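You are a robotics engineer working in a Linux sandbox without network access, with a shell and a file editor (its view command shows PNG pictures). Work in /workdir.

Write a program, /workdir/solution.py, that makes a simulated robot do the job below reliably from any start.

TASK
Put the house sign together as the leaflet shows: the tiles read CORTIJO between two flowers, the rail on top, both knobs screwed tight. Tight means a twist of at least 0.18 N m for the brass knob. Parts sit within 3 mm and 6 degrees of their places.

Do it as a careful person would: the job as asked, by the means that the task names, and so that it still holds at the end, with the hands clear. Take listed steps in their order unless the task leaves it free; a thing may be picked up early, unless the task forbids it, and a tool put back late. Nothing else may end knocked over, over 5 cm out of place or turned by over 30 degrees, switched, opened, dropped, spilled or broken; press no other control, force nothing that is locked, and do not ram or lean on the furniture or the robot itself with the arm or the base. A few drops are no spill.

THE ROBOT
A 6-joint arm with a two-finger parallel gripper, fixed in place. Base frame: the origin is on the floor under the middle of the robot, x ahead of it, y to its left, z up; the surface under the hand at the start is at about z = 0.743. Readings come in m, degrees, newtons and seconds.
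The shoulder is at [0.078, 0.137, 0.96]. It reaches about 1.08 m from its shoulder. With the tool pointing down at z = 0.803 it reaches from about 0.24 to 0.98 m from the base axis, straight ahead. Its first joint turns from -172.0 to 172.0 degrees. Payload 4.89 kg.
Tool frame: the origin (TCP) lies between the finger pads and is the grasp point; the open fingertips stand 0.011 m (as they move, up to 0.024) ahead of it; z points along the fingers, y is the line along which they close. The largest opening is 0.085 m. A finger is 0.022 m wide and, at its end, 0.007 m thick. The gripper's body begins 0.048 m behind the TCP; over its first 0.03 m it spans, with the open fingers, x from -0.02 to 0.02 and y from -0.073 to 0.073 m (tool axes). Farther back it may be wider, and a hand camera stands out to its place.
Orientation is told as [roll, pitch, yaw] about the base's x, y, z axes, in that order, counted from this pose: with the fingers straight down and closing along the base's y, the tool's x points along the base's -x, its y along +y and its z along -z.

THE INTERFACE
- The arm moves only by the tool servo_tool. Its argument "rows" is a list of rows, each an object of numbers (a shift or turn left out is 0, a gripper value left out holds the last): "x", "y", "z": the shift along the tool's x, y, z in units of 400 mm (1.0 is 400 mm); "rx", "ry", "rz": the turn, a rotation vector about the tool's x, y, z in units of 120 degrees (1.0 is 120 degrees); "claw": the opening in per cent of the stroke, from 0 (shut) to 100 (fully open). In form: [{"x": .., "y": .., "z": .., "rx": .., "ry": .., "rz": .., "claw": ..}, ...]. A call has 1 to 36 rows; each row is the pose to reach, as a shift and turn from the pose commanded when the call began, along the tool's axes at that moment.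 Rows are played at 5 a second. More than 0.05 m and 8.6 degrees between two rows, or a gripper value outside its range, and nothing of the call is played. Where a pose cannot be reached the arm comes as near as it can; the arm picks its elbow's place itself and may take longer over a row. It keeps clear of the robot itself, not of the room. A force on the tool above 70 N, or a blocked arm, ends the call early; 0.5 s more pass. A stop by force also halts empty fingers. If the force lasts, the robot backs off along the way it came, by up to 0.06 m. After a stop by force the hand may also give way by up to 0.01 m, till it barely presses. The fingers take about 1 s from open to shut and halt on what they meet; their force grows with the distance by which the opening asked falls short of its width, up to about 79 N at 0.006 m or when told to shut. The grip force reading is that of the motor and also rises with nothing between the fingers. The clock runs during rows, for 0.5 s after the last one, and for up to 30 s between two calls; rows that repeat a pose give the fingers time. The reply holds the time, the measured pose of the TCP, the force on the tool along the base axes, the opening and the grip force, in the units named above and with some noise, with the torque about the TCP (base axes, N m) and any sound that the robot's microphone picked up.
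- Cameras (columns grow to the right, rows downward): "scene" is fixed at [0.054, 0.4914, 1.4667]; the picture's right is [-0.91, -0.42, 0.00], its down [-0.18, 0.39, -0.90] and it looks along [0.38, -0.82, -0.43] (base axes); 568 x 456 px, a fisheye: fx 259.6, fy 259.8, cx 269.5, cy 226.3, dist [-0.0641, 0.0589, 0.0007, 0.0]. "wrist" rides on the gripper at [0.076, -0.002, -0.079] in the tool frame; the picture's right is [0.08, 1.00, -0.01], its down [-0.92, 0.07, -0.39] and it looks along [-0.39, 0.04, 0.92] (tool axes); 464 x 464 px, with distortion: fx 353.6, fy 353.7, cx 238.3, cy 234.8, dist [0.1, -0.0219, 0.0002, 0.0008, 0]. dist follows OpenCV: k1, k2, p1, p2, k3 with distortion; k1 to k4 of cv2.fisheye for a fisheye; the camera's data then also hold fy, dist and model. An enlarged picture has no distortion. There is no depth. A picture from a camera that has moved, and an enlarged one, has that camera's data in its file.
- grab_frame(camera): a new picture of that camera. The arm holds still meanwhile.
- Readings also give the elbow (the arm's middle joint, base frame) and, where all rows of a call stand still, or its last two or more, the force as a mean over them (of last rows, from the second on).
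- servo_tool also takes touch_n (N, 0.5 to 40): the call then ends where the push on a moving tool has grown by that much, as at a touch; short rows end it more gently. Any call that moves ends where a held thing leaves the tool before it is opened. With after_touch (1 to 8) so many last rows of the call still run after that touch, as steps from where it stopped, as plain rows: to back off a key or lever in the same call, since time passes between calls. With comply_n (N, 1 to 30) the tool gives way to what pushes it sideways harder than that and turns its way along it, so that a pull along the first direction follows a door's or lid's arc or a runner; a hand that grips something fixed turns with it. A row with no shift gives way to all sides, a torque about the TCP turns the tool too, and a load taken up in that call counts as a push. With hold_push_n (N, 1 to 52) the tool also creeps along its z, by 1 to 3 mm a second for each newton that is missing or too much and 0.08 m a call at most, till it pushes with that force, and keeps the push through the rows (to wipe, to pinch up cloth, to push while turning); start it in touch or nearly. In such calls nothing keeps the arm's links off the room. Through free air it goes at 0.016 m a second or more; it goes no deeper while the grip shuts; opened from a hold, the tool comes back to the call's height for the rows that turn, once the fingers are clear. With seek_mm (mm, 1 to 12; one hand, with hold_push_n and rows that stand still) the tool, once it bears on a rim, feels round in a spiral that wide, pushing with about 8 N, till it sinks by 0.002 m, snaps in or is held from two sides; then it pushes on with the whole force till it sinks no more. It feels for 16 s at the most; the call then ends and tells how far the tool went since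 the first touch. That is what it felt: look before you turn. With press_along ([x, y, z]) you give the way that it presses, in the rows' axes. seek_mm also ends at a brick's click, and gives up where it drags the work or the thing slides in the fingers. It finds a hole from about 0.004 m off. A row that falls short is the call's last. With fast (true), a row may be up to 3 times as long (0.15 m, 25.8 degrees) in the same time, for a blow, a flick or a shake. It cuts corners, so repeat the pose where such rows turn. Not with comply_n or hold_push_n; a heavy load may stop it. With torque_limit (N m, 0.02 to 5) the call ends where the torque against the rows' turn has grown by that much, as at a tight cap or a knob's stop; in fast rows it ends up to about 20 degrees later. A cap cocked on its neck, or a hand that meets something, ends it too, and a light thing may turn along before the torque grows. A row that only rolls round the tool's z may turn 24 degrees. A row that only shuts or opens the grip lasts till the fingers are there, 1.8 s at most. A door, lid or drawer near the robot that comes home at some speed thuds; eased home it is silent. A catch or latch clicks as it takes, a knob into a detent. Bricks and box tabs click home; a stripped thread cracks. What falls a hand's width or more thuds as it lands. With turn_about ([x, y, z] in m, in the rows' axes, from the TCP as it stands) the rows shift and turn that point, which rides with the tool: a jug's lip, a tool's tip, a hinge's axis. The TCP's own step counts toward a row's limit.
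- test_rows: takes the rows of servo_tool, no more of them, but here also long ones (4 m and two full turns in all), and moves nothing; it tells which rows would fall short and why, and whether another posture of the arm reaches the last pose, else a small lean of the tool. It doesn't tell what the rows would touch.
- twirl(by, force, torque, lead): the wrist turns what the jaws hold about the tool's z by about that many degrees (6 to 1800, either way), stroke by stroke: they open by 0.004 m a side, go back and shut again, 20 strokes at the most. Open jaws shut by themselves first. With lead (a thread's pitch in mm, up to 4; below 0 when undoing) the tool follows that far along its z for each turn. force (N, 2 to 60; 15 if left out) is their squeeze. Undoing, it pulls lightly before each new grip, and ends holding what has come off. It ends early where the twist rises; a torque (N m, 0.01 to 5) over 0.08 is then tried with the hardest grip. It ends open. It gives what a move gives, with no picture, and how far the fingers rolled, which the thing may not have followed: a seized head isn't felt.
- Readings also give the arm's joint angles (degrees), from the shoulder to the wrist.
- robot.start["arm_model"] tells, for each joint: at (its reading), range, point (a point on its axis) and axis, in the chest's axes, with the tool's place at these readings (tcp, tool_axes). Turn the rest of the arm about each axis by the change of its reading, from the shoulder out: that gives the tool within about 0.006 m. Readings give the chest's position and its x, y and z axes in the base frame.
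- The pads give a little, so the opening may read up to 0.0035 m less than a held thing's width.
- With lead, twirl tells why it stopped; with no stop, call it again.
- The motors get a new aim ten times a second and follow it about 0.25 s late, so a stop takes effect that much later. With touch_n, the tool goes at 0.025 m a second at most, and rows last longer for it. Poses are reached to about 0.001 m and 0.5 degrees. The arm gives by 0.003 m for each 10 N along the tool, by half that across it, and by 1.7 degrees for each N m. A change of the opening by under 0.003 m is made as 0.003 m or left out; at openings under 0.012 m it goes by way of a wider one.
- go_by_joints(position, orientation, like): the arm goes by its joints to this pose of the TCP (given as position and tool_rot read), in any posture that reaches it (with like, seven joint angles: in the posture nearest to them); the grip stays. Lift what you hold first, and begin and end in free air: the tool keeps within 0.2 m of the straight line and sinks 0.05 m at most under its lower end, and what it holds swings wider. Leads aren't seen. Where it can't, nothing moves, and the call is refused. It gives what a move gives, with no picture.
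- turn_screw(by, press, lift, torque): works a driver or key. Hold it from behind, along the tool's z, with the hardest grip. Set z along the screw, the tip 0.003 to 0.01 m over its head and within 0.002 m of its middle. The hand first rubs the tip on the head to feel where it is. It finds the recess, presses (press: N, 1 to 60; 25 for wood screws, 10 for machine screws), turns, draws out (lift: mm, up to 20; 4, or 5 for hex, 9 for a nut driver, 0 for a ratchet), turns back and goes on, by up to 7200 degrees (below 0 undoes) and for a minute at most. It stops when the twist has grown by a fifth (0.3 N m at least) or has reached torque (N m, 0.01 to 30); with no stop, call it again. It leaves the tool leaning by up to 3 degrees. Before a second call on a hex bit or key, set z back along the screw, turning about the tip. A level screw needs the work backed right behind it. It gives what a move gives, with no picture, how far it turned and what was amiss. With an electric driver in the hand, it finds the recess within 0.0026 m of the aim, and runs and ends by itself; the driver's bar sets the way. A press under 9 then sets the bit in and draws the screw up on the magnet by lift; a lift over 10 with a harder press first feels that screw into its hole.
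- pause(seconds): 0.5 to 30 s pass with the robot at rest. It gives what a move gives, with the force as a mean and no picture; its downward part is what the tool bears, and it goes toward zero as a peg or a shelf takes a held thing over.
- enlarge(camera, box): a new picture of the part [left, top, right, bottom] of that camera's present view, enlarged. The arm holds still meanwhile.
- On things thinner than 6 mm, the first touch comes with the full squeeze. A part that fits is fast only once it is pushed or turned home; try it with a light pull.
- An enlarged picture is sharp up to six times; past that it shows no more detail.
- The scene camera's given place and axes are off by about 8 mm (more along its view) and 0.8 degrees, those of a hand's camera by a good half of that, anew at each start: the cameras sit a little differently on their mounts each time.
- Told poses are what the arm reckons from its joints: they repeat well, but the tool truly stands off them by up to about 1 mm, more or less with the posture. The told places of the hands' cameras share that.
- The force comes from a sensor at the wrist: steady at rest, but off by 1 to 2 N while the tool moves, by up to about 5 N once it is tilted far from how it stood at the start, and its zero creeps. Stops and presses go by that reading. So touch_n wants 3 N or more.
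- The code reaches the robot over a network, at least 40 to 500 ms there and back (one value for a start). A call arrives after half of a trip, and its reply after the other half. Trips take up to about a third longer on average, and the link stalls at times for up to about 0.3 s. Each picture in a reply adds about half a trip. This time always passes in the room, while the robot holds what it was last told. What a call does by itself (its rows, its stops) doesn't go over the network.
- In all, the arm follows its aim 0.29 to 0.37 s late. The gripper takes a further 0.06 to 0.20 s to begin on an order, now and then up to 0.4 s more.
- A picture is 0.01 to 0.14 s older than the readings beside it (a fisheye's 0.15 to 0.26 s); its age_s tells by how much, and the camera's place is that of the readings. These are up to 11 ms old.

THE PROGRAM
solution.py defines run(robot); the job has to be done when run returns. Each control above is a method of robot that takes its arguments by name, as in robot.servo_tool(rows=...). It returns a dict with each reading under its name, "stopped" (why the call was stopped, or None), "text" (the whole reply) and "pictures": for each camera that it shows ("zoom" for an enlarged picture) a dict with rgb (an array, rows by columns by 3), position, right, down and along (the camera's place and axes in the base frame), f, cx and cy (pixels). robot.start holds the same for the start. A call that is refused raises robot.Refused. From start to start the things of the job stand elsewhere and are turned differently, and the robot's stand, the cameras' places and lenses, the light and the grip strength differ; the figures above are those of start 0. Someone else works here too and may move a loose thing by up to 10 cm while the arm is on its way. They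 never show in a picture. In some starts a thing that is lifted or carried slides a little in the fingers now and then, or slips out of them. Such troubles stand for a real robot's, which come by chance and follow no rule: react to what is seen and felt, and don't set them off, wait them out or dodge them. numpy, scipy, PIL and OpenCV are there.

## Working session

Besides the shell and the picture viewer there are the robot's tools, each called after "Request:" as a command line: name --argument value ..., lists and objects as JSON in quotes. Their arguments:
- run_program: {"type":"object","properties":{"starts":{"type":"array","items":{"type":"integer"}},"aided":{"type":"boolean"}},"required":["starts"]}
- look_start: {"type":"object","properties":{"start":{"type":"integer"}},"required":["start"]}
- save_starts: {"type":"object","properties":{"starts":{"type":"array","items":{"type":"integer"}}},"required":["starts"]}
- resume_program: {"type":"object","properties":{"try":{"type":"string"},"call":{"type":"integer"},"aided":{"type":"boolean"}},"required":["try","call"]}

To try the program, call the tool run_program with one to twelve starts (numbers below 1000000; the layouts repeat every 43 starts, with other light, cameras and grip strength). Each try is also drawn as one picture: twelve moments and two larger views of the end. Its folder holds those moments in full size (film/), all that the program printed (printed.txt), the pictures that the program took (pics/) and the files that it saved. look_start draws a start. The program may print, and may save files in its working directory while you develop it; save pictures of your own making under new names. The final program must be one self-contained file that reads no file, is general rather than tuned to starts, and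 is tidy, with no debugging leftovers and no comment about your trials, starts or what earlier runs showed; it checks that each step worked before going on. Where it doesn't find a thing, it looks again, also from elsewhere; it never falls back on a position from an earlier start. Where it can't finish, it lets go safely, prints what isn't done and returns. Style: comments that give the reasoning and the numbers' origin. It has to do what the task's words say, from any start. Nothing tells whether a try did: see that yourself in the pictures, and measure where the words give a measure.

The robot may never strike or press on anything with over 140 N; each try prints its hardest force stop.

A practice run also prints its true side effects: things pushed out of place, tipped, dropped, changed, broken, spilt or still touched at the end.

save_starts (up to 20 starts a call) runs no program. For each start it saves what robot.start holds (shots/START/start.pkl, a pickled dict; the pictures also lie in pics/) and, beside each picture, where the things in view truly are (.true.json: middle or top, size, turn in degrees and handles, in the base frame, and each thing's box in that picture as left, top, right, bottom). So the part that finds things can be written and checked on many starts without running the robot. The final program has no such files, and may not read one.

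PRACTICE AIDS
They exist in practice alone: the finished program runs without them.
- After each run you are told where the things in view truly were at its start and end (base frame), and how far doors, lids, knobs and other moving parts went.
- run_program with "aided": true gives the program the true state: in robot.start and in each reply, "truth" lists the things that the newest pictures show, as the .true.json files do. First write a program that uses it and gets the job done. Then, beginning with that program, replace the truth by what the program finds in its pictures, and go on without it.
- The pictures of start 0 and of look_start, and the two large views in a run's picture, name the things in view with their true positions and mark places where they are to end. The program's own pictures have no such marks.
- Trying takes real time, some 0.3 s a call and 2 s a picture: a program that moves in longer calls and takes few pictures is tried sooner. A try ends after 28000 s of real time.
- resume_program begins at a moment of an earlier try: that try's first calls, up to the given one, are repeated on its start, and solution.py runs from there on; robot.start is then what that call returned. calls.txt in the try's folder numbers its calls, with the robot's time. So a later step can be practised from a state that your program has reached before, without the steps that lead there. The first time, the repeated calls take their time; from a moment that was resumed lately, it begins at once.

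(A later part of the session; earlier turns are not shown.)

```bash
cd /workdir && wc -l src/*.py dev/*.py && cat build.sh && cat src/00_head.py src/10_arm.py
```

```text
   102 src/00_head.py
   148 src/10_arm.py
   163 src/20_view.py
   185 src/30_fit.py
    90 src/35_calib.py
    73 src/40_parts.py
   105 src/50_find.py
    76 src/55_read.py
   132 src/60_bench.py
    99 src/70_grasp.py
   248 src/80_scout.py
   148 src/85_hand.py
   247 src/90_job.py
    40 dev/collect.py
    44 dev/exp1.py
    17 dev/exp2.py
    28 dev/exp3.py
    34 dev/exp4.py
    47 dev/exp5.py
    26 dev/exp6.py
    25 dev/exp7.py
    81 dev/hooks.py
     8 dev/probe.py
  2166 total
#!/bin/bash
# build.sh dev [extra.py] : with hooks ; build.sh : final
cd /workdir
if [ "$1" = dev ]; then cat src/*.py dev/hooks.py $2 > solution.py; else cat src/*.py | grep -v '#DEV$' > solution.py; fi
python -c "import ast;ast.parse(open('solution.py').read())" && wc -l solution.py
"""Puts the house sign together: nine tiles, the top rail, two brass knobs."""
from collections import Counter
from functools import lru_cache, partial
from itertools import islice, product

import cv2
import numpy as np
from scipy import ndimage
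from scipy.optimize import least_squares
from scipy.spatial.transform import Rotation

MM = 0.001
X, Y, Z = np.eye(3)
DOWN = np.diag([-1.0, 1.0, -1.0])  # the tool's axes at roll = pitch = yaw = 0


class Trouble(Exception):
    """A step did not work; the text says what was seen or felt."""


# ---------------------------------------------------------------- geometry

def norm(v):
    return np.linalg.norm(v, axis=-1)


def unit(v):
    return v / (norm(v)[..., None] + 1e-12)


def wrap(degrees):
    return (degrees + 180.0) % 360.0 - 180.0


def heading(v):
    return np.degrees(np.arctan2(v[1], v[0]))


def towards(degrees):
    return np.array([np.cos(np.radians(degrees)), np.sin(np.radians(degrees)), 0.0])


def turn(vector):
    """The rotation matrix of a rotation vector in degrees."""
    return cv2.Rodrigues(np.radians(np.asarray(vector, float)))[0]


def turn_of(matrix):
    return Rotation.from_matrix(matrix).as_rotvec(degrees=True)


def swing(a, b):
    """The shortest rotation vector that takes direction a to direction b."""
    axis = np.cross(a, b)
    return unit(axis) * np.degrees(np.arctan2(norm(axis), a @ b))


class Pose:
    """A place p and axes R (as columns)."""

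    def __init__(self, p=(0, 0, 0), R=np.eye(3)):
        self.p, self.R = np.array(p, float), np.array(R, float)

    def __mul__(self, other):
        return Pose(self.p + self.R @ other.p, self.R @ other.R)

    def inverse(self):
        return Pose(-self.R.T @ self.p, self.R.T)

    def out(self, points):
        """From this pose's own coordinates to those that it is given in."""
        return np.asarray(points, float) @ self.R.T + self.p

    def into(self, points):
        return (np.asarray(points, float) - self.p) @ self.R

    def shifted(self, by):
        return Pose(self.p + by, self.R)

    def at_height(self, z):
        return self.shifted((z - self.p[2]) * Z)

    def turned(self, vector, about=None):
        about = self.p if about is None else about
        return Pose(about + turn(vector) @ (self.p - about), turn(vector) @ self.R)

    def angle_to(self, other):
        return norm(turn_of(self.R.T @ other.R))

    @property
    def yaw(self):
        return heading(self.R[:, 0])


def upright(p, yaw):
    return Pose(p, turn(yaw * Z))


def pointing(yaw, pitch=0.0):
    """Tool axes with the fingers down, then raised by pitch towards the heading yaw."""
    return turn(yaw * Z) @ turn(-pitch * Y) @ DOWN


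# ---------------------------------------------------------------- the arm

STROKE = 85 * MM
ROWS_PER_CALL = 36
ROW_SHIFT, ROW_TURN = 0.4, 120.0  # the units of servo_tool
FREE_STEP, FREE_TURN = 0.045, 7.5  # per row, just inside the limits of 0.05 m and 8.6 degrees


def tip_reach(opening):
    """How far the fingertips stand ahead of the TCP: on an arc from 24 mm shut to 11 mm open."""
    return (24.3 - 13.3 * (opening / STROKE) ** 2.4) * MM


class Arm:
    """Moves in the base frame. Every move is reckoned from the measured pose, so errors don't add up."""

    def __init__(self, robot):
        self.robot = robot
        self.note(robot.start)
        model = robot.start["arm_model"]
        point, axis = np.array(model["point"]), np.array(model["axis"])
        self.base = np.array(robot.start["chest position"]) + point[0]
        self.side = (point[5] - point[0]) @ axis[1]  # the wrist's offset from the arm's plane
        self.stretch = sum(norm(np.cross(point[b] - point[a], axis[1])) for a, b in ((1, 3), (3, 4)))
        self.knuckle = abs((point[6] - point[5]) @ axis[5])
        self.hand = (np.array(model["tcp"]) - point[5]) @ axis[6]
        self.roll_limit = model["range"][6][1]

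    def note(self, reply):
        self.reply = reply
        axes = Rotation.from_euler("xyz", reply["tool_rot"], degrees=True).as_matrix() @ DOWN
        self.pose = Pose(reply["position"], axes)
        self.opening = reply["gripper_width"]
        self.force = np.array(reply.get("mean force", reply["contact_force"]))
        self.torque = np.array(reply["torque"])
        self.roll = reply["joint angles"][6]
        return reply

    def radius(self, p):
        return norm((p - self.base)[..., :2])

    def bearing(self, p):
        return heading(p - self.base)

    def around(self, radius, bearing, z):
        return np.append((self.base + radius * towards(bearing))[:2], z)

    def wrist(self, pose):
        return pose.out(-self.hand * Z)

    def posture(self, pose):
        """For a tool pose: where the forearm ends, and the angles of the first and last joint."""
        wrist = self.wrist(pose)
        first = self.bearing(wrist) - np.degrees(np.arcsin(min(1.0, self.side / self.radius(wrist))))
        across = towards(first + 90)
        link = unit(np.cross(pose.R[:, 2], across))
        last = heading([-link @ pose.R[:, 0], link @ pose.R[:, 1]])
        return wrist - self.knuckle * link - self.side * across, first, last

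    def overreach(self, pose):
        """Above 0 if the pose is too far away; 6 mm are kept in hand for corrections."""
        return norm(self.posture(pose)[0] - self.base) - self.stretch + 6 * MM

    def reaches(self, *poses):
        for pose in poses:
            wrist = self.wrist(pose)
            nearest = 0.45 if self.bearing(wrist) > 50 else 0.33  # on the left the elbow meets the camera's mast
            if self.radius(wrist) < nearest or self.overreach(pose) > 0 or abs(self.posture(pose)[2]) > self.roll_limit - 5:
                return False
        return True

    def drawn_in(self, pose, radius=2.0):
        """The pose, brought towards the base until it is within reach and the wrist within the radius."""
        inward = -towards(self.bearing(self.wrist(pose)))
        pose = pose.shifted(max(0, self.radius(self.wrist(pose)) - radius) * inward)
        return pose.shifted(1.15 * max(0, self.overreach(pose)) * inward)  # the arm slopes by up to 30 degrees

    def between(self, a, b, step, degrees):
        """Poses from a to b. Seen from above the wrist goes straight, and the hand spins
        the way round that its last joint allows, so that what it holds stays level."""
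        leans, yaws = [], []
        for pose in (a, b):
            _, first, last = self.posture(pose)
            lean = swing(-Z, pose.R[:, 2])
            yaw = heading(-turn(-lean) @ pose.R[:, 0])
            leans.append(turn(-yaw * Z) @ lean)
            yaws.append(first - last + wrap(yaw - first + last))
        way = max(norm(b.p - a.p), norm(self.wrist(b) - self.wrist(a)))
        count = int(np.ceil(max(way / step, np.hypot(yaws[1] - yaws[0], norm(leans[1] - leans[0])) / degrees, 1)))
        while True:
            path = []
            for t in np.arange(1, count + 1) / count:
                yaw, lean, wrist, z = [(1 - t) * u + t * v for u, v in
                                       (yaws, leans, map(self.wrist, (a, b)), (a.p[2], b.p[2]))]
                axes = turn(yaw * Z) @ turn(lean) @ DOWN
                path.append(Pose(wrist + self.hand * axes[:, 2], axes).at_height(z))
            if all(p.angle_to(q) < FREE_TURN + 0.2 and norm(q.p - p.p) < FREE_STEP + MM
                   for p, q in zip([a] + path, path)):
                return path
            count += 1

    def play(self, path, opening=None, **options):
        """Sends poses as rows. Tells whether all of them ran."""
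        while path:
            rows = []
            for pose in path[:ROWS_PER_CALL]:
                # The arm follows in steps of 1 mm and 0.5 degrees along the base axes. Asking
                # for whole steps leaves half a step of error at the most.
                shift = np.rint((pose.p - self.pose.p) / MM) * MM
                twist = np.rint(turn_of(pose.R @ self.pose.R.T) / 0.5) * 0.5
                values = [*(shift @ self.pose.R / ROW_SHIFT), *(twist @ self.pose.R / ROW_TURN)]
                rows.append(dict(zip(("x", "y", "z", "rx", "ry", "rz"), map(float, values))))
            if opening is not None:
                rows[0]["claw"] = float(100 * opening / STROKE)
            reply = self.note(self.robot.servo_tool(rows=rows, **options))
            if reply["stopped"] or "out of reach" in reply["text"]:
                return False
            path = path[ROWS_PER_CALL:]
            if path:
                path = self.between(self.pose, path[0], FREE_STEP + 0.003, FREE_TURN) + path[1:]
        return True

    def move(self, *stations, step=FREE_STEP, degrees=FREE_TURN, opening=None, rest=0, **options):
        """Straight lines through the stations. It dwells at the corners, which the lag would cut."""
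        path, last = [], self.pose
        for station in stations:
            path += path[-1:] + self.between(last, station, step, degrees)
            last = station
        return self.play(path + path[-1:] * rest, opening, **options)

    def spin(self, by, rate=23.0, lead=0.0, **options):
        """Rolls the hand round its own axis, rate degrees a row, advancing by lead for each turn.
        Tells whether it got all the way."""
        count = int(np.clip(np.ceil(abs(by) / rate), 1, ROWS_PER_CALL))
        rows = [{"rz": float(angle / ROW_TURN), "z": float(lead * angle / 360 / ROW_SHIFT)}
                for angle in by * np.arange(1, count + 1) / count]
        return not self.note(self.robot.servo_tool(rows=rows, **options))["stopped"]

    def grip(self, opening):
        self.play([self.pose], opening)
        return self.opening

    def feel(self):
        """The steady force on the tool."""
        self.note(self.robot.pause(seconds=0.5))
        return self.force
```

```bash
cd /workdir && cat src/20_view.py src/30_fit.py
```

```text
# ---------------------------------------------------------------- pictures

def blur(image, sigma):
    return cv2.GaussianBlur(image, (0, 0), sigma)


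def sample(image, pixels):
    """The image's values at an array of (column, row) places."""
    flat = np.asarray(pixels, np.float32).reshape(-1, 2)
    padded = np.concatenate([flat, np.zeros((1000 - len(flat) % 1000, 2), np.float32)]).reshape(-1, 1000, 2)
    values = cv2.remap(image, padded, None, cv2.INTER_LINEAR, borderMode=cv2.BORDER_REPLICATE)
    return values.reshape((-1,) + image.shape[2:])[:len(flat)].reshape(pixels.shape[:-1] + image.shape[2:])


def behind(eye, points, boxes):
    """Which points are hidden from the eye by boxes, each a pair of its low and high corner."""
    way = points - eye
    way = np.where(abs(way) < 1e-9, 1e-9, way)
    hidden = np.zeros(points.shape[:-1], bool)
    for low, high in boxes:
        a, b = (low - eye) / way, (high - eye) / way
        enter, leave = np.minimum(a, b).max(-1), np.maximum(a, b).min(-1)
        hidden |= (enter < leave) & (enter < 1) & (leave > 0)
    return hidden


def corners(box):
    return np.array([[box[i][0], box[j][1], box[k][2]] for i in (0, 1) for j in (0, 1) for k in (0, 1)])


def finger_boxes(opening):
    """In tool axes: each pad, and the links behind it, which spread out towards the gripper's body."""
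    half, tip = opening / 2, tip_reach(opening)
    right = np.array([[[-11.5 * MM, half, tip - 38 * MM], [11.5 * MM, half + 8 * MM, tip + 0.5 * MM]],
                      [[-14 * MM, half + 4 * MM, tip - 60 * MM], [14 * MM, half + 16 * MM, tip - 12 * MM]],
                      [[-20 * MM, half + 3 * MM, tip - 62 * MM], [20 * MM, half + 34 * MM, tip - 36 * MM]]])
    return np.concatenate([right, np.sort(right * [1, -1, 1], axis=1)])


class Grid:
    """A level raster: columns run along x, rows along y."""

    def __init__(self, centre, half, cell):
        self.cell, self.count = cell, int(2 * half / cell) + 1
        self.origin = np.asarray(centre[:2], float) - cell * (self.count // 2)

    def place(self, column, row, z):
        column, row, z = np.broadcast_arrays(column, row, z)
        return np.stack([self.origin[0] + column * self.cell, self.origin[1] + row * self.cell, z], -1)

    def places(self, z):
        return self.place(*np.meshgrid(np.arange(self.count), np.arange(self.count)), z)

    def cells(self, points):
        return (np.asarray(points)[..., :2] - self.origin) / self.cell


class View:
    """An undistorted picture of the wrist camera. lens.mount corrects the camera's told pose."""

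    def __init__(self, picture, lens, tool, opening):
        self.picture, self.lens, self.tool, self.opening = picture, lens, tool, opening
        self.rgb, self.smoothed = picture["rgb"].astype(np.float32), {}
        self.size = self.rgb.shape[1::-1]
        self.f, self.centre = picture["f"], np.array([picture["cx"], picture["cy"]])
        self.told = told_pose(picture)
        self.clear = np.ones(self.rgb.shape[:2], np.uint8)  # 0 where the fingers are in the way
        for box in finger_boxes(opening):
            self.cover(tool.out(corners(box + np.array([[-lens.doubt], [lens.doubt]]))))

    @property
    def pose(self):
        return self.told * self.lens.mount

    def repainted(self, rgb):
        """The same view with other pixels, and with the fingers not masked."""
        view = View({**self.picture, "rgb": rgb}, self.lens, self.tool, self.opening)
        view.clear[:] = 1
        return view

    def smooth(self, sigma):
        sigma = max(0.7, round(0.6 * sigma))
        if sigma not in self.smoothed:
            self.smoothed[sigma] = blur(self.rgb, sigma)
        return self.smoothed[sigma]

    def cover(self, points):
        outline = cv2.convexHull(np.clip(self.project(points), -2e4, 2e4).astype(np.int32))
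        cv2.fillConvexPoly(self.clear, outline, 0)

    def project(self, points):
        local = self.pose.into(points)
        return self.f * local[..., :2] / np.maximum(local[..., 2:], 0.01) + self.centre

    def rays(self, pixels):
        flat = (np.asarray(pixels, float) - self.centre) / self.f
        return np.concatenate([flat, np.ones_like(flat[..., :1])], -1) @ self.pose.R.T

    def on_level(self, pixels, z):
        rays, eye = self.rays(pixels), self.pose.p
        return eye + rays * (z - eye[2]) / rays[..., 2:]

    def shows(self, pixels, margin=3):
        inside = ((pixels > margin) & (pixels < np.array(self.size) - 1 - margin)).all(-1)
        return inside & (sample(self.clear, pixels) > 0)

    def flatten(self, image, grid, z):
        """The image as it would lie on the grid at height z, and where it is valid."""
        pose = self.pose
        lens = np.array([[self.f, 0, self.centre[0]], [0, self.f, self.centre[1]], [0, 0, 1]])
        warp = lens @ pose.R.T @ np.column_stack([grid.cell * X, grid.cell * Y, grid.place(0, 0, z) - pose.p])
        shape = (grid.count, grid.count)
        flat = cv2.warpPerspective(image, warp, shape, flags=cv2.INTER_LINEAR | cv2.WARP_INVERSE_MAP,
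                                   borderMode=cv2.BORDER_REPLICATE)
        clear = cv2.erode(self.clear, np.ones((5, 5)), borderValue=0)
        valid = cv2.warpPerspective(clear, warp, shape, flags=cv2.INTER_NEAREST | cv2.WARP_INVERSE_MAP)
        index = np.arange(grid.count)
        return flat, (valid > 0) & (warp[2, 0] * index + warp[2, 1] * index[:, None] + warp[2, 2] > 0)


def told_pose(picture):
    axes = np.column_stack([picture["right"], picture["down"], picture["along"]])
    return Pose(picture["position"], Rotation.from_matrix(axes).as_matrix())


class Lens:
    """The wrist camera."""

    def __init__(self, arm):
        self.arm = arm
        picture = arm.robot.grab_frame(camera="wrist")["pictures"]["wrist"]
        self.f, self.centre = picture["f"], np.array([picture["cx"], picture["cy"]])
        self.size = np.array(picture["rgb"].shape[1::-1])
        self.bracket = arm.pose.inverse() * told_pose(picture)
        self.mount = Pose()
        self.doubt = 7 * MM  # how far off the fingers may appear; the told place is about 5 mm out

    def at(self, tool):
        return tool * self.bracket * self.mount

    def pixels(self, tool, points):
        local = self.at(tool).into(points)
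        return self.f * local[..., :2] / np.maximum(local[..., 2:], 0.01) + self.centre

    def look(self, points=None, margin=8 * MM):
        """A picture enlarged to the points with a margin round them, or the whole view."""
        low, high = np.zeros(2), self.size
        if points is not None:
            points = np.reshape(points, (-1, 3))
            pixels = np.clip(self.pixels(self.arm.pose, points), 0, self.size)
            distance = norm(points.mean(0) - self.at(self.arm.pose).p)
            half = np.ptp(pixels, axis=0).max() / 2 + self.f * margin / distance
            half = np.clip(half, self.size.min() / 12, self.size.min() / 2)  # sharp up to six times
            middle = np.clip((pixels.min(0) + pixels.max(0)) / 2, half, self.size - half)
            low, high = middle - half, middle + half
        reply = self.arm.robot.enlarge(camera="wrist", box=[int(round(v)) for v in (*low, *high)])
        return View(reply["pictures"]["zoom"], self, self.arm.pose, self.arm.opening)

    def aimed(self, point, axes, distance, row=-0.15):
        """The tool pose with these axes that has the point a little above the picture's middle."""
        return Pose(point - axes @ self.at(Pose()).out(distance * unit(np.array([0, row, 1.0]))), axes)


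# ---------------------------------------------------------------- fitting shapes to edges

def box(x, y, z):
    """A box from three ranges in mm; a single number means plus and minus that much."""
    return np.array([sorted(span) if np.ndim(span) else (-span, span) for span in (x, y, z)], float).T * MM


def strokes(lines, spacing):
    """Points along straight lines, clear of their ends, and the lines' directions there."""
    points, tangents = [], []
    for a, b in lines:
        count = max(2, int(norm(b - a) / spacing))
        points.append(a + np.outer((np.arange(count) + 0.75) / (count + 0.5), b - a))
        tangents.append(np.tile(unit(b - a), (count, 1)))
    return np.concatenate(points), np.concatenate(tangents)


def box_lines(solid, foot=True):
    ends = corners(solid)
    return [(ends[i], ends[i | bit]) for i in range(8) for bit in (1, 2, 4)
            if not i & bit and (foot or (i | bit) & 1)]


def ring(centre, radius, count):
    angle = np.arange(count) * 2 * np.pi / count
    spokes = np.column_stack([np.cos(angle), np.sin(angle), np.zeros(count)])
    return centre + radius * spokes, np.cross(Z, spokes)


def joined(*parts):
    return tuple(np.concatenate(column) for column in zip(*parts))


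class Shape:
    """Boxes that fill and hide space, and edges that show, at nominal size."""

    enough = 0.68  # in its true place a shape matches over 0.8 of its edges, elsewhere seldom 0.65

    def __init__(self, boxes, edges):
        self.boxes = np.array(boxes)
        self.points, self.tangents = edges

    def edges(self, eye):
        core = self.boxes + np.array([[0.3 * MM], [-0.3 * MM]])
        shown = ~behind(eye, self.points, core)
        return self.points[shown], self.tangents[shown]


class Thing:
    def __init__(self, shape, pose, scale, name=None):
        self.shape, self.pose, self.scale, self.name = shape, pose, scale, name
        self.match = 0.0  # the share of its edges that the last fit found

    def moved(self, pose):
        return Thing(self.shape, pose, self.scale, self.name)

    def out(self, points):
        return self.pose.out(self.scale * np.asarray(points))

    def into(self, points):
        return self.pose.into(points) / self.scale

    @property
    def middle(self):
        return self.out(self.shape.boxes[0].mean(0))

    @property
    def stands(self):
        return self.pose.R[2, 2] > 0.9

    def seen(self, allowance=0.0):
        """Whether the last fit found it. Where it was expected, a little less evidence will do."""
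        return self.match > self.shape.enough - allowance

    def corners(self):
        return self.out(np.concatenate([corners(solid) for solid in self.shape.boxes]))

    def hides(self, eye, points):
        return behind(self.into(eye), self.into(points), self.shape.boxes + np.array([[-0.5 * MM], [0.5 * MM]]))

    def distance(self, points):
        local = self.into(points)[..., None, :]
        outside = np.maximum(self.shape.boxes[:, 0] - local, local - self.shape.boxes[:, 1])
        return self.scale * (norm(np.maximum(outside, 0)) + np.minimum(outside.max(-1), 0)).min(-1)


class Probes:
    """Short scans across each edge of a thing that the views should show. Each gives, over
    the offset from the expected place, how strong an edge the picture has there (0 to 1)."""
    STEPS = np.linspace(-1, 1, 41)

    def __init__(self, thing, views, reach, others=()):
        parts = [self.scan(thing, view, reach, others) for view in views]
        parts = [part for part in parts if part]
        self.count = sum(len(part[0]) for part in parts)
        if parts:
            self.points, self.normals, self.reach, self.pixel, self.strength = joined(*parts)

    def scan(self, thing, view, reach, others):
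        eye = view.pose.p
        points, tangents = thing.shape.edges(thing.into(eye))
        points, tangents = thing.out(points), tangents @ thing.pose.R.T
        normals = np.cross(unit(points - eye), tangents)
        keep = (norm(normals) > 0.15) & view.shows(view.project(points), 5)
        for other in others:
            keep[keep] = ~other.hides(eye, points[keep])
        if not keep.any():
            return None
        points, tangents, normals = points[keep], tangents[keep], unit(normals[keep])
        pixel = norm(points - eye) / view.f
        reach = np.maximum(reach, 3 * pixel)
        across = points[:, None] + (reach[:, None] * self.STEPS)[..., None] * normals[:, None]
        colours = sum(sample(view.smooth(np.median(reach / pixel) / 20),
                             view.project(across + (along * pixel[:, None] * tangents)[:, None]))
                      for along in (-2, -0.7, 0.7, 2)) / 4
        # The change of colour over about a pixel, against the brightness there; 4 % counts as half an edge.
        change = norm(np.gradient(colours, axis=1)) * np.maximum(20 * pixel / reach, 1)[:, None]
        change = ndimage.gaussian_filter1d(change, 1.0, axis=1, mode="nearest")
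        change /= norm(colours).mean(1, keepdims=True) + 40
        return points, normals, reach, pixel, change / (change + 0.04)

    def at(self, offsets):
        index = np.clip(np.rint(20 + 20 * offsets / self.reach).astype(int), 0, 40)
        return self.strength[np.arange(self.count), index]

    def peaks(self, expected, spread):
        """For each scan the best edge near the expected offset: its offset and strength."""
        s = self.strength
        left, middle, right = s[:, :-2], s[:, 1:-1], s[:, 2:]
        fine = np.clip((right - left) / np.maximum(2 * (2 * middle - left - right), 1e-9), -0.5, 0.5)
        offsets = (self.STEPS[1:-1] + fine / 20) * self.reach[:, None]
        height = middle * ((middle >= left) & (middle > right))
        best = np.argmax(height / (1 + ((offsets - expected[:, None]) / spread[:, None]) ** 2), axis=1)
        rows = np.arange(self.count)
        return offsets[rows, best], height[rows, best]

    def tolerance(self):
        return np.hypot(0.4 * MM, 0.7 * self.pixel)  # bevels and the arm's error, and the picture's blur

    def match(self):
        if self.count < 6:
            return 0.0
        offsets, height = self.peaks(np.zeros(self.count), self.tolerance())
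        return np.mean(np.minimum(height / 0.4, 1) * np.exp(-0.5 * (offsets / self.tolerance()) ** 2))


# How freely a fit may change a thing: shifts along (mm) and turns about (degrees) the given axes, scale.
ON_TABLE = (10, 10, 0, 0, 0, 10, 0)
AT_ANY_HEIGHT = (10, 10, 3, 0, 0, 10, 0)


def fit(thing, views, reaches, freedom=ON_TABLE, others=(), axes=np.eye(3)):
    """Moves the thing so that its edges meet those in the views, looking less far (mm) in each round."""
    units = np.array([MM] * 3 + [np.radians(1)] * 3 + [1])
    free = np.flatnonzero(freedom)
    slack = (np.array(freedom) * units)[free]
    others = [other for other in others if other is not thing]
    total = np.zeros(len(free))
    for reach in reaches:
        probes = Probes(thing, views, reach * MM, others)
        if probes.count < 6:
            break
        levers = probes.points - thing.pose.p
        effect = np.column_stack([probes.normals @ axes, np.cross(levers, probes.normals) @ axes,
                                  (levers * probes.normals).sum(1)])[:, free]
        # Begin at the best of many moves within reach, lest the nearest wrong edge capture the fit.
        span = np.minimum(slack, 0.8 * reach * MM / (abs(effect).max(0) + 1e-9))
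        trials = np.random.default_rng(0).uniform(-1, 1, (600, len(free))) * span
        trials *= np.linspace(0, 1, len(trials))[:, None] ** 0.3
        move = trials[np.argmax(probes.at(trials @ effect.T) @ (1 / probes.tolerance()))]
        for widen in (0.25, 0.15, 0.1, 0.05):
            spread = probes.tolerance() + widen * reach * MM
            offsets, height = probes.peaks(effect @ move, 1.5 * spread)
            weight = height ** 2 / (spread ** 2 + (offsets - effect @ move) ** 2)
            move = np.linalg.solve((effect.T * weight) @ effect + np.diag(slack ** -2.0),
                                   (effect.T * weight) @ offsets - total / slack ** 2)
        total += move
        change = np.zeros(7)
        change[free] = move
        thing.pose = thing.pose.turned(axes @ np.degrees(change[3:6])).shifted(axes @ change[:3])
        thing.scale *= 1 + change[6]
    thing.match = Probes(thing, views, 1.5 * MM, others).match()
    return thing
```

```bash
cd /workdir && cat src/35_calib.py src/40_parts.py src/50_find.py
```

```text
def grain(view, grid, z):
    """The fine pattern of the surface at height z, free of exposure and shading."""
    flat, valid = view.flatten(np.log(view.rgb.sum(2) + 30), grid, z)
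    return blur(flat, 1.0) - blur(flat, 4.0), valid


def match_patch(first, second, column, row, half, search):
    """Where a patch of the first image lies in the second, and how firmly in each direction."""
    def cut(image, r):
        return image[row - r:row + r + 1, column - r:column + r + 1]

    scores = cv2.matchTemplate(cut(second, half + search), cut(first, half), cv2.TM_CCOEFF_NORMED)
    _, best, _, (u, v) = cv2.minMaxLoc(scores[1:-1, 1:-1])
    k = scores[v:v + 3, u:u + 3].astype(float)
    twist = (k[0, 2] + k[2, 0] - k[0, 0] - k[2, 2]) / 4
    bend, axes = np.linalg.eigh([[2 * best - k[1, 0] - k[1, 2], twist], [twist, 2 * best - k[0, 1] - k[2, 1]]])
    if best < 0.7 or bend[1] < 0.05:
        return None
    slope = np.array([k[1, 2] - k[1, 0], k[2, 1] - k[0, 1]]) / 2
    fine = axes @ np.clip(slope @ axes / np.maximum(bend, 0.01), -1, 1)
    firmness = np.sqrt(np.clip(bend - 0.02, 0, 0.2) / 0.2)  # a grain line holds only across itself
    return np.array([column + u, row + v]) + 1 - search + fine, firmness[:, None] * axes.T


def match_grain(views, grid, z, half, search):
    """Patches of the table, 24 mm apart, each followed from one view that shows it to the next."""
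    layers = [grain(view, grid, z) for view in views]
    images = [np.clip(image, -0.04, 0.04) for image, _ in layers]  # so that things don't outweigh the grain
    reach, matches = half + 3, []
    for row in range(60, grid.count - 60, 24):
        for column in range(60, grid.count - 60, 24):
            showing = [i for i, (_, valid) in enumerate(layers)
                       if valid[row - reach:row + reach + 1:reach, column - reach:column + reach + 1:reach].all()]
            for i, j in zip(showing, showing[1:] + showing[:1]):
                found = i != j and match_patch(images[i], images[j], column, row, half, search)
                if found:
                    matches.append((i, j, views[i].pose.into(grid.place(column, row, z)),
                                    views[j].pose.into(grid.place(*found[0], z)), found[1]))
    if len(matches) < 50:
        raise Trouble("the views of the table have too little in common to check the camera")
    return [np.array(part) for part in zip(*matches)]


def seen_tcp(views):
    """Where the open fingers put the TCP, in the camera's axes. In the mean of many views they
    alone stay sharp. A finger is 22 mm wide and 6.5 mm thick, 1.5 mm of that being its pad."""
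    mean = views[0].repainted(np.mean([view.rgb for view in views], axis=0))
    half, tip = mean.opening / 2 / MM, tip_reach(STROKE) / MM
    lines = [((-11, 0, -20), (-11, 0, 8)), ((11, 1.5, -20), (11, 1.5, 9)), ((11, 6.5, -20), (11, 6.5, 9)),
             ((-8, 0, tip), (8, 0, tip)), ((11, 1.5, tip), (11, 6.5, tip))]
    lines = (np.array(lines) + half * Y) * MM
    shape = Shape([box(1, 1, 1)], strokes([*lines, *(lines * [1, -1, 1])], 1.5 * MM))
    fingers = max((fit(Thing(shape, mean.tool * Pose((x * MM, 0, z * MM)), 1.0), [mean], (9, 5, 3, 1.5, 1),
                       (8, 8, 8, 0, 0, 0, 0)) for x in (-6, 0, 6) for z in (-6, 0, 6)), key=lambda t: t.match)
    if fingers.match < 0.6:
        raise Trouble("the fingers can't be made out in the wrist camera")
    return mean.pose.into(fingers.pose.p)


def calibrate(lens, views, centre, table):
    """Finds the camera's error on its mount and the table's height: the fingers must appear where
    they are, and the wood grain of all views must coincide. Returns that height."""
    grid = Grid(centre, 0.5, 1 * MM)
    eyes, axes = np.array([v.told.p for v in views]), np.array([v.told.R for v in views])

    def mount(x):
        return Pose(x[:3] * MM, turn(x[3:6] / 10))  # in mm and tenths of a degree, both off by about 5

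    def landing(x, which, directions):
        eye = eyes[which] + axes[which] @ mount(x).p
        ray = np.einsum("nij,nj->ni", axes[which], directions @ mount(x).R.T)
        return (eye + ray * (table + x[6] * MM - eye[:, 2:]) / ray[:, 2:])[:, :2]

    def misfit(x, tolerance, tcp, first, second, from_first, from_second, firmness):
        gap = np.einsum("nij,nj->ni", firmness, landing(x, first, from_first) - landing(x, second, from_second))
        gap = np.sign(gap) * tolerance * np.sqrt(np.log1p((gap / MM / tolerance) ** 2))  # spares wrong matches
        return np.concatenate([gap.ravel(), 50 * (lens.bracket * mount(x)).out(tcp) / MM, x[:6] / 10])

    x = np.zeros(7)
    x[:3] = (lens.bracket.into(np.zeros(3)) - seen_tcp(views)) / MM
    # The first search covers 1 cm of table height and a degree of the mount, seen from opposite sides.
    for half, search, tolerances in ((26, 24, (5, 1.5)), (18, 6, (0.7,)), (14, 3, (0.5,))):
        lens.mount = mount(x)
        data = [seen_tcp(views), *match_grain(views, grid, table + x[6] * MM, half, search)]
        for tolerance in tolerances:
            x = least_squares(misfit, x, args=(tolerance, *data), max_nfev=25, ftol=1e-5).x
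    lens.mount, lens.doubt = mount(x), 1 * MM
    return table + x[6] * MM


# ---------------------------------------------------------------- the parts
# Sizes in mm, measured in enlarged pictures of a kit whose tiles are 60 mm tall. A kit's parts share
# one scale, which is found from its frame. x runs the way that the sign reads, -y is its front.

TILE_WIDTH, TILE_THICK, TILE_HEIGHT = 30.2, 7.2, 59.8
PITCH = 33.5  # from pocket to pocket
POCKET_FLOOR, LIP_TOP, WALL_TOP = 12.0, 23.0, 36.4
STUD, POST_TOP, STUD_TOP, STUD_RADIUS = 160.7, 72.1, 89.5, 3.0  # STUD: from the frame's middle
RAIL_HALF, RAIL_WIDTH, RAIL_THICK, RAIL_LIP = 171.5, 17.8, 5.5, 7.5
KNOB_PROFILE = [(0, 9), (4, 9), (7, 12.4), (16, 12.4), (21.6, 9), (24, 4), (28, 5), (33, 1)]  # height, radius


def tile_shape():
    """Its origin is the middle of its foot."""
    body = box(TILE_WIDTH / 2, TILE_THICK / 2, (0, TILE_HEIGHT))
    shown = box(TILE_WIDTH / 2, TILE_THICK / 2, (20, TILE_HEIGHT))  # a holder or a pocket hides the rest
    lines = box_lines(shown, foot=False)
    top, sides = [[line for line in lines if (line[0][2] == line[1][2]) == level] for level in (True, False)]
    return Shape([body], joined(strokes(top, 2.4 * MM), strokes(sides, 6 * MM)))


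def frame_shape():
    """Its origin is the middle of its underside."""
    plate = box(177.5, 35, (0, 6))
    posts = [box((end * STUD - 7.8, end * STUD + 7.8), 7.8, (6, POST_TOP)) for end in (-1, 1)]
    rings = [box((end * 168, end * 192.5), 2.5, (30, 70)) for end in (-1, 1)]
    studs = [box((end * STUD - 3, end * STUD + 3), 3, (POST_TOP, STUD_TOP)) for end in (-1, 1)]
    walls = [box(150.5, (-7, -4), (6, LIP_TOP)), box(150.5, (4, 7), (6, WALL_TOP))]
    sides, ends = [[line for line in box_lines(plate, foot=False) if line[0][k] != line[1][k]] for k in (0, 1)]
    return Shape([plate, *posts, *rings, *studs, *walls],
                 joined(strokes(sides, 9 * MM), strokes(ends, 4 * MM),
                        *[strokes(box_lines(post, foot=False), 4 * MM) for post in posts]))


def rail_shape():
    """Its origin is the middle of the face that rests on the posts; the lips hang below that."""
    bar = box(RAIL_HALF, RAIL_WIDTH / 2, (0, RAIL_THICK))
    sides, ends = [[line for line in box_lines(bar, foot=False) if line[0][k] != line[1][k]] for k in (0, 1)]
    holes = [ring(np.array([end * STUD, 0, RAIL_THICK]) * MM, 3.9 * MM, 14) for end in (-1, 1)]
    return Shape([bar, box(150, RAIL_WIDTH / 2, (-RAIL_LIP, 0))],
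                 joined(strokes(sides, 8 * MM), strokes(ends, 2.5 * MM), *holes))


class KnobShape(Shape):
    """A turned part. Its origin is the middle of its foot, where the thread opens."""

    enough = 0.54  # brass mirrors the wood round it, so it may match only 0.6; bare wood gives up to 0.5

    def __init__(self, profile=KNOB_PROFILE):
        self.heights, self.radii = np.array(profile).T * MM
        creases = profile[:4] + profile[5:] + [(0, 4.2)]  # the dome is smooth; the thread's mouth is countersunk
        super().__init__([box(11, 11, (0, 24)), box(4, 4, (24, 33))],
                         joined(*[ring(z * MM * Z, r * MM, int(8 + 2 * r)) for z, r in creases]))

    def edges(self, eye):
        lines = []
        for z0, z1, r0, r1 in zip(self.heights, self.heights[1:], self.radii, self.radii[1:]):
            # A cone's outline runs where its surface normal is square to the line of sight.
            cosine = (r0 + (r1 - r0) * (eye[2] - z0) / (z1 - z0)) / (norm(eye[:2]) + 1e-9)
            for side in (-1, 1) if abs(cosine) < 1 else ():
                spoke = towards(heading(eye) + side * np.degrees(np.arccos(cosine)))
                lines.append((r0 * spoke + z0 * Z, r1 * spoke + z1 * Z))
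        points, tangents = joined((self.points, self.tangents), *[strokes([line], 2.2 * MM) for line in lines])
        way = points[:, None] + unit(eye - points)[:, None] * np.geomspace(0.7 * MM, 30 * MM, 14)[:, None]
        inside = norm(way[..., :2]) < np.interp(way[..., 2], self.heights, self.radii, 0, 0) - 0.15 * MM
        return points[~inside.any(1)], tangents[~inside.any(1)]


TILE, FRAME, RAIL, KNOB = tile_shape(), frame_shape(), rail_shape(), KnobShape()
WHOLE_TILE = Shape(TILE.boxes, joined(*[strokes([line], norm(line[1] - line[0]) / 6.5) for line in box_lines(TILE.boxes[0])]))
HOLDER = Shape([box(22, 10, (0, 16))], ((), ()))  # the piece of a holder that is surely round each tile

# ---------------------------------------------------------------- finding the parts

def mosaic(views, grid, z, feature):
    """The mean over the views of a feature of the picture as it would lie at height z.
    Only what is at that height falls on the same cells in all of them."""
    total, count = 0, np.float32(0.01)
    for view in views:
        flat, valid = view.flatten(view.rgb, grid, z)
        total, count = total + feature(flat, view) * valid[..., None], count + valid[..., None]
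    return total / count, count


def warmth(rgb):
    return (rgb[..., 0] - rgb[..., 2]) / (rgb[..., 0] + rgb[..., 2] + 20)


def iron_and_wood(flat, view):
    """Wood of any stain is warm in colour; iron has less than half as much red."""
    pixels = view.rgb[::4, ::4]
    red = np.median(np.append(pixels[warmth(pixels) > 0.15, 0], 128))
    iron = np.clip((0.7 - flat[..., 0] / red) / 0.2, 0, 1)
    return np.dstack([iron, np.clip(warmth(flat) / 0.06 - 1, 0, 1) * (1 - iron)]).astype(np.float32)


def edge_field(flat, view):
    """Edges as vectors at twice the angle of their normals, so that dark to light and light to dark agree."""
    flat = blur(flat, 0.7)
    gx, gy = cv2.Scharr(flat, -1, 1, 0, scale=1 / 32), cv2.Scharr(flat, -1, 0, 1, scale=1 / 32)
    add = np.ones((1, 3))
    cosine, sine = cv2.transform(gx * gx - gy * gy, add), cv2.transform(2 * gx * gy, add)
    square = cv2.magnitude(cosine, sine) + 1e-6
    change = np.sqrt(square) / (blur(cv2.transform(flat, add), 2) / np.sqrt(3) + 40)
    return np.dstack([cosine, sine]) * (change / (change + 0.03) / square)[..., None].astype(np.float32)


def patch_mean(image, size, offset=(0, 0)):
    """For each cell the mean over a rectangle of this size that lies this far from it (in cells)."""
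    mean = cv2.blur(image, tuple(2 * int(v / 2) + 1 for v in size))
    return cv2.warpAffine(mean, np.array([[1.0, 0, -offset[0]], [0, 1, -offset[1]]]), image.shape[::-1])


def summits(score, count):
    rows, columns = np.nonzero((score == cv2.dilate(score, np.ones((9, 9)))) & (score > 0.3 * score.max()))
    order = np.argsort(-score[rows, columns])[:count]
    return zip(columns[order], rows[order])


def best_places(image, grid, z, yaws, rate, count, apart):
    """Rates the image turned to each yaw. Gives the best ratings and poses, none close to a better one."""
    found, middle = [], (grid.count // 2,) * 2
    for yaw in yaws:
        warp = cv2.getRotationMatrix2D(middle, yaw, 1)
        score = rate(cv2.warpAffine(image, warp, image.shape[:2]), yaw)
        found += [(score[row, column], upright(grid.place(*cv2.invertAffineTransform(warp) @ (column, row, 1), z), yaw))
                  for column, row in summits(score, count)]
    best = []
    for score, pose in sorted(found, key=lambda item: -item[0]):
        if len(best) < count and all(norm(pose.p - other.p) > apart for _, other in best):
            best.append((score, pose))
    return best


def dark_bars(views, grid, z, length, width, gap):
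    """Bars of iron with wood on all sides, a gap away."""
    length, width, gap = np.array([length, width, gap]) / grid.cell

    def rate(image, yaw):
        iron, wood = cv2.split(image)
        sides = [patch_mean(wood, (length, 5), (0, k * (width / 2 + gap))) for k in (-1, 1)]
        ends = [patch_mean(iron, (7, width), (k * (length / 2 + gap), 0)) for k in (-1, 1)]
        return patch_mean(iron, (length, width)) ** 2 * np.sqrt(abs(np.minimum(*sides))) * (1 - 0.15 * sum(ends))

    return best_places(mosaic(views, grid, z, iron_and_wood)[0], grid, z, range(0, 180, 2), rate, 3, 0.03)


def shared_edges(views, grid, z):
    """Thin edges at height z. Few views prove less than many; wood grain runs on evenly and cancels."""
    field, count = mosaic(views, grid, z, edge_field)
    return (field - blur(field, 3)) * count / (count + 1.5)


def rectangles(views, grid, z, length, width, count):
    length, width = length / grid.cell, width / grid.cell

    def rate(field, yaw):
        across = field @ towards(2 * yaw)[:2].astype(np.float32)
        sides = [-patch_mean(across, (length - 3, 1), (0, k * width / 2)) for k in (-1, 1)]
        ends = [patch_mean(across, (1, width - 2), (k * length / 2, 0)) for k in (-1, 1)]
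        return sum(sides) + np.minimum(*sides) + 0.5 * sum(ends)

    return best_places(shared_edges(views, grid, z), grid, z, range(0, 180, 5), rate, count, 9 * MM)


def circles(views, grid, z, radius, count):
    x, y = np.meshgrid(*[np.arange(-15, 16)] * 2)
    rim = np.exp(-0.5 * ((np.hypot(x, y) - radius / grid.cell) / 1.2) ** 2 + 2j * np.arctan2(y, x))
    rim /= abs(rim).sum()

    def rate(field, yaw):
        return cv2.filter2D(field[..., 0], -1, rim.real) + cv2.filter2D(field[..., 1], -1, rim.imag)

    field, seen = mosaic(views, grid, z, edge_field)
    return best_places(field * seen / (seen + 1.5), grid, z, [0], rate, count, 18 * MM)
```

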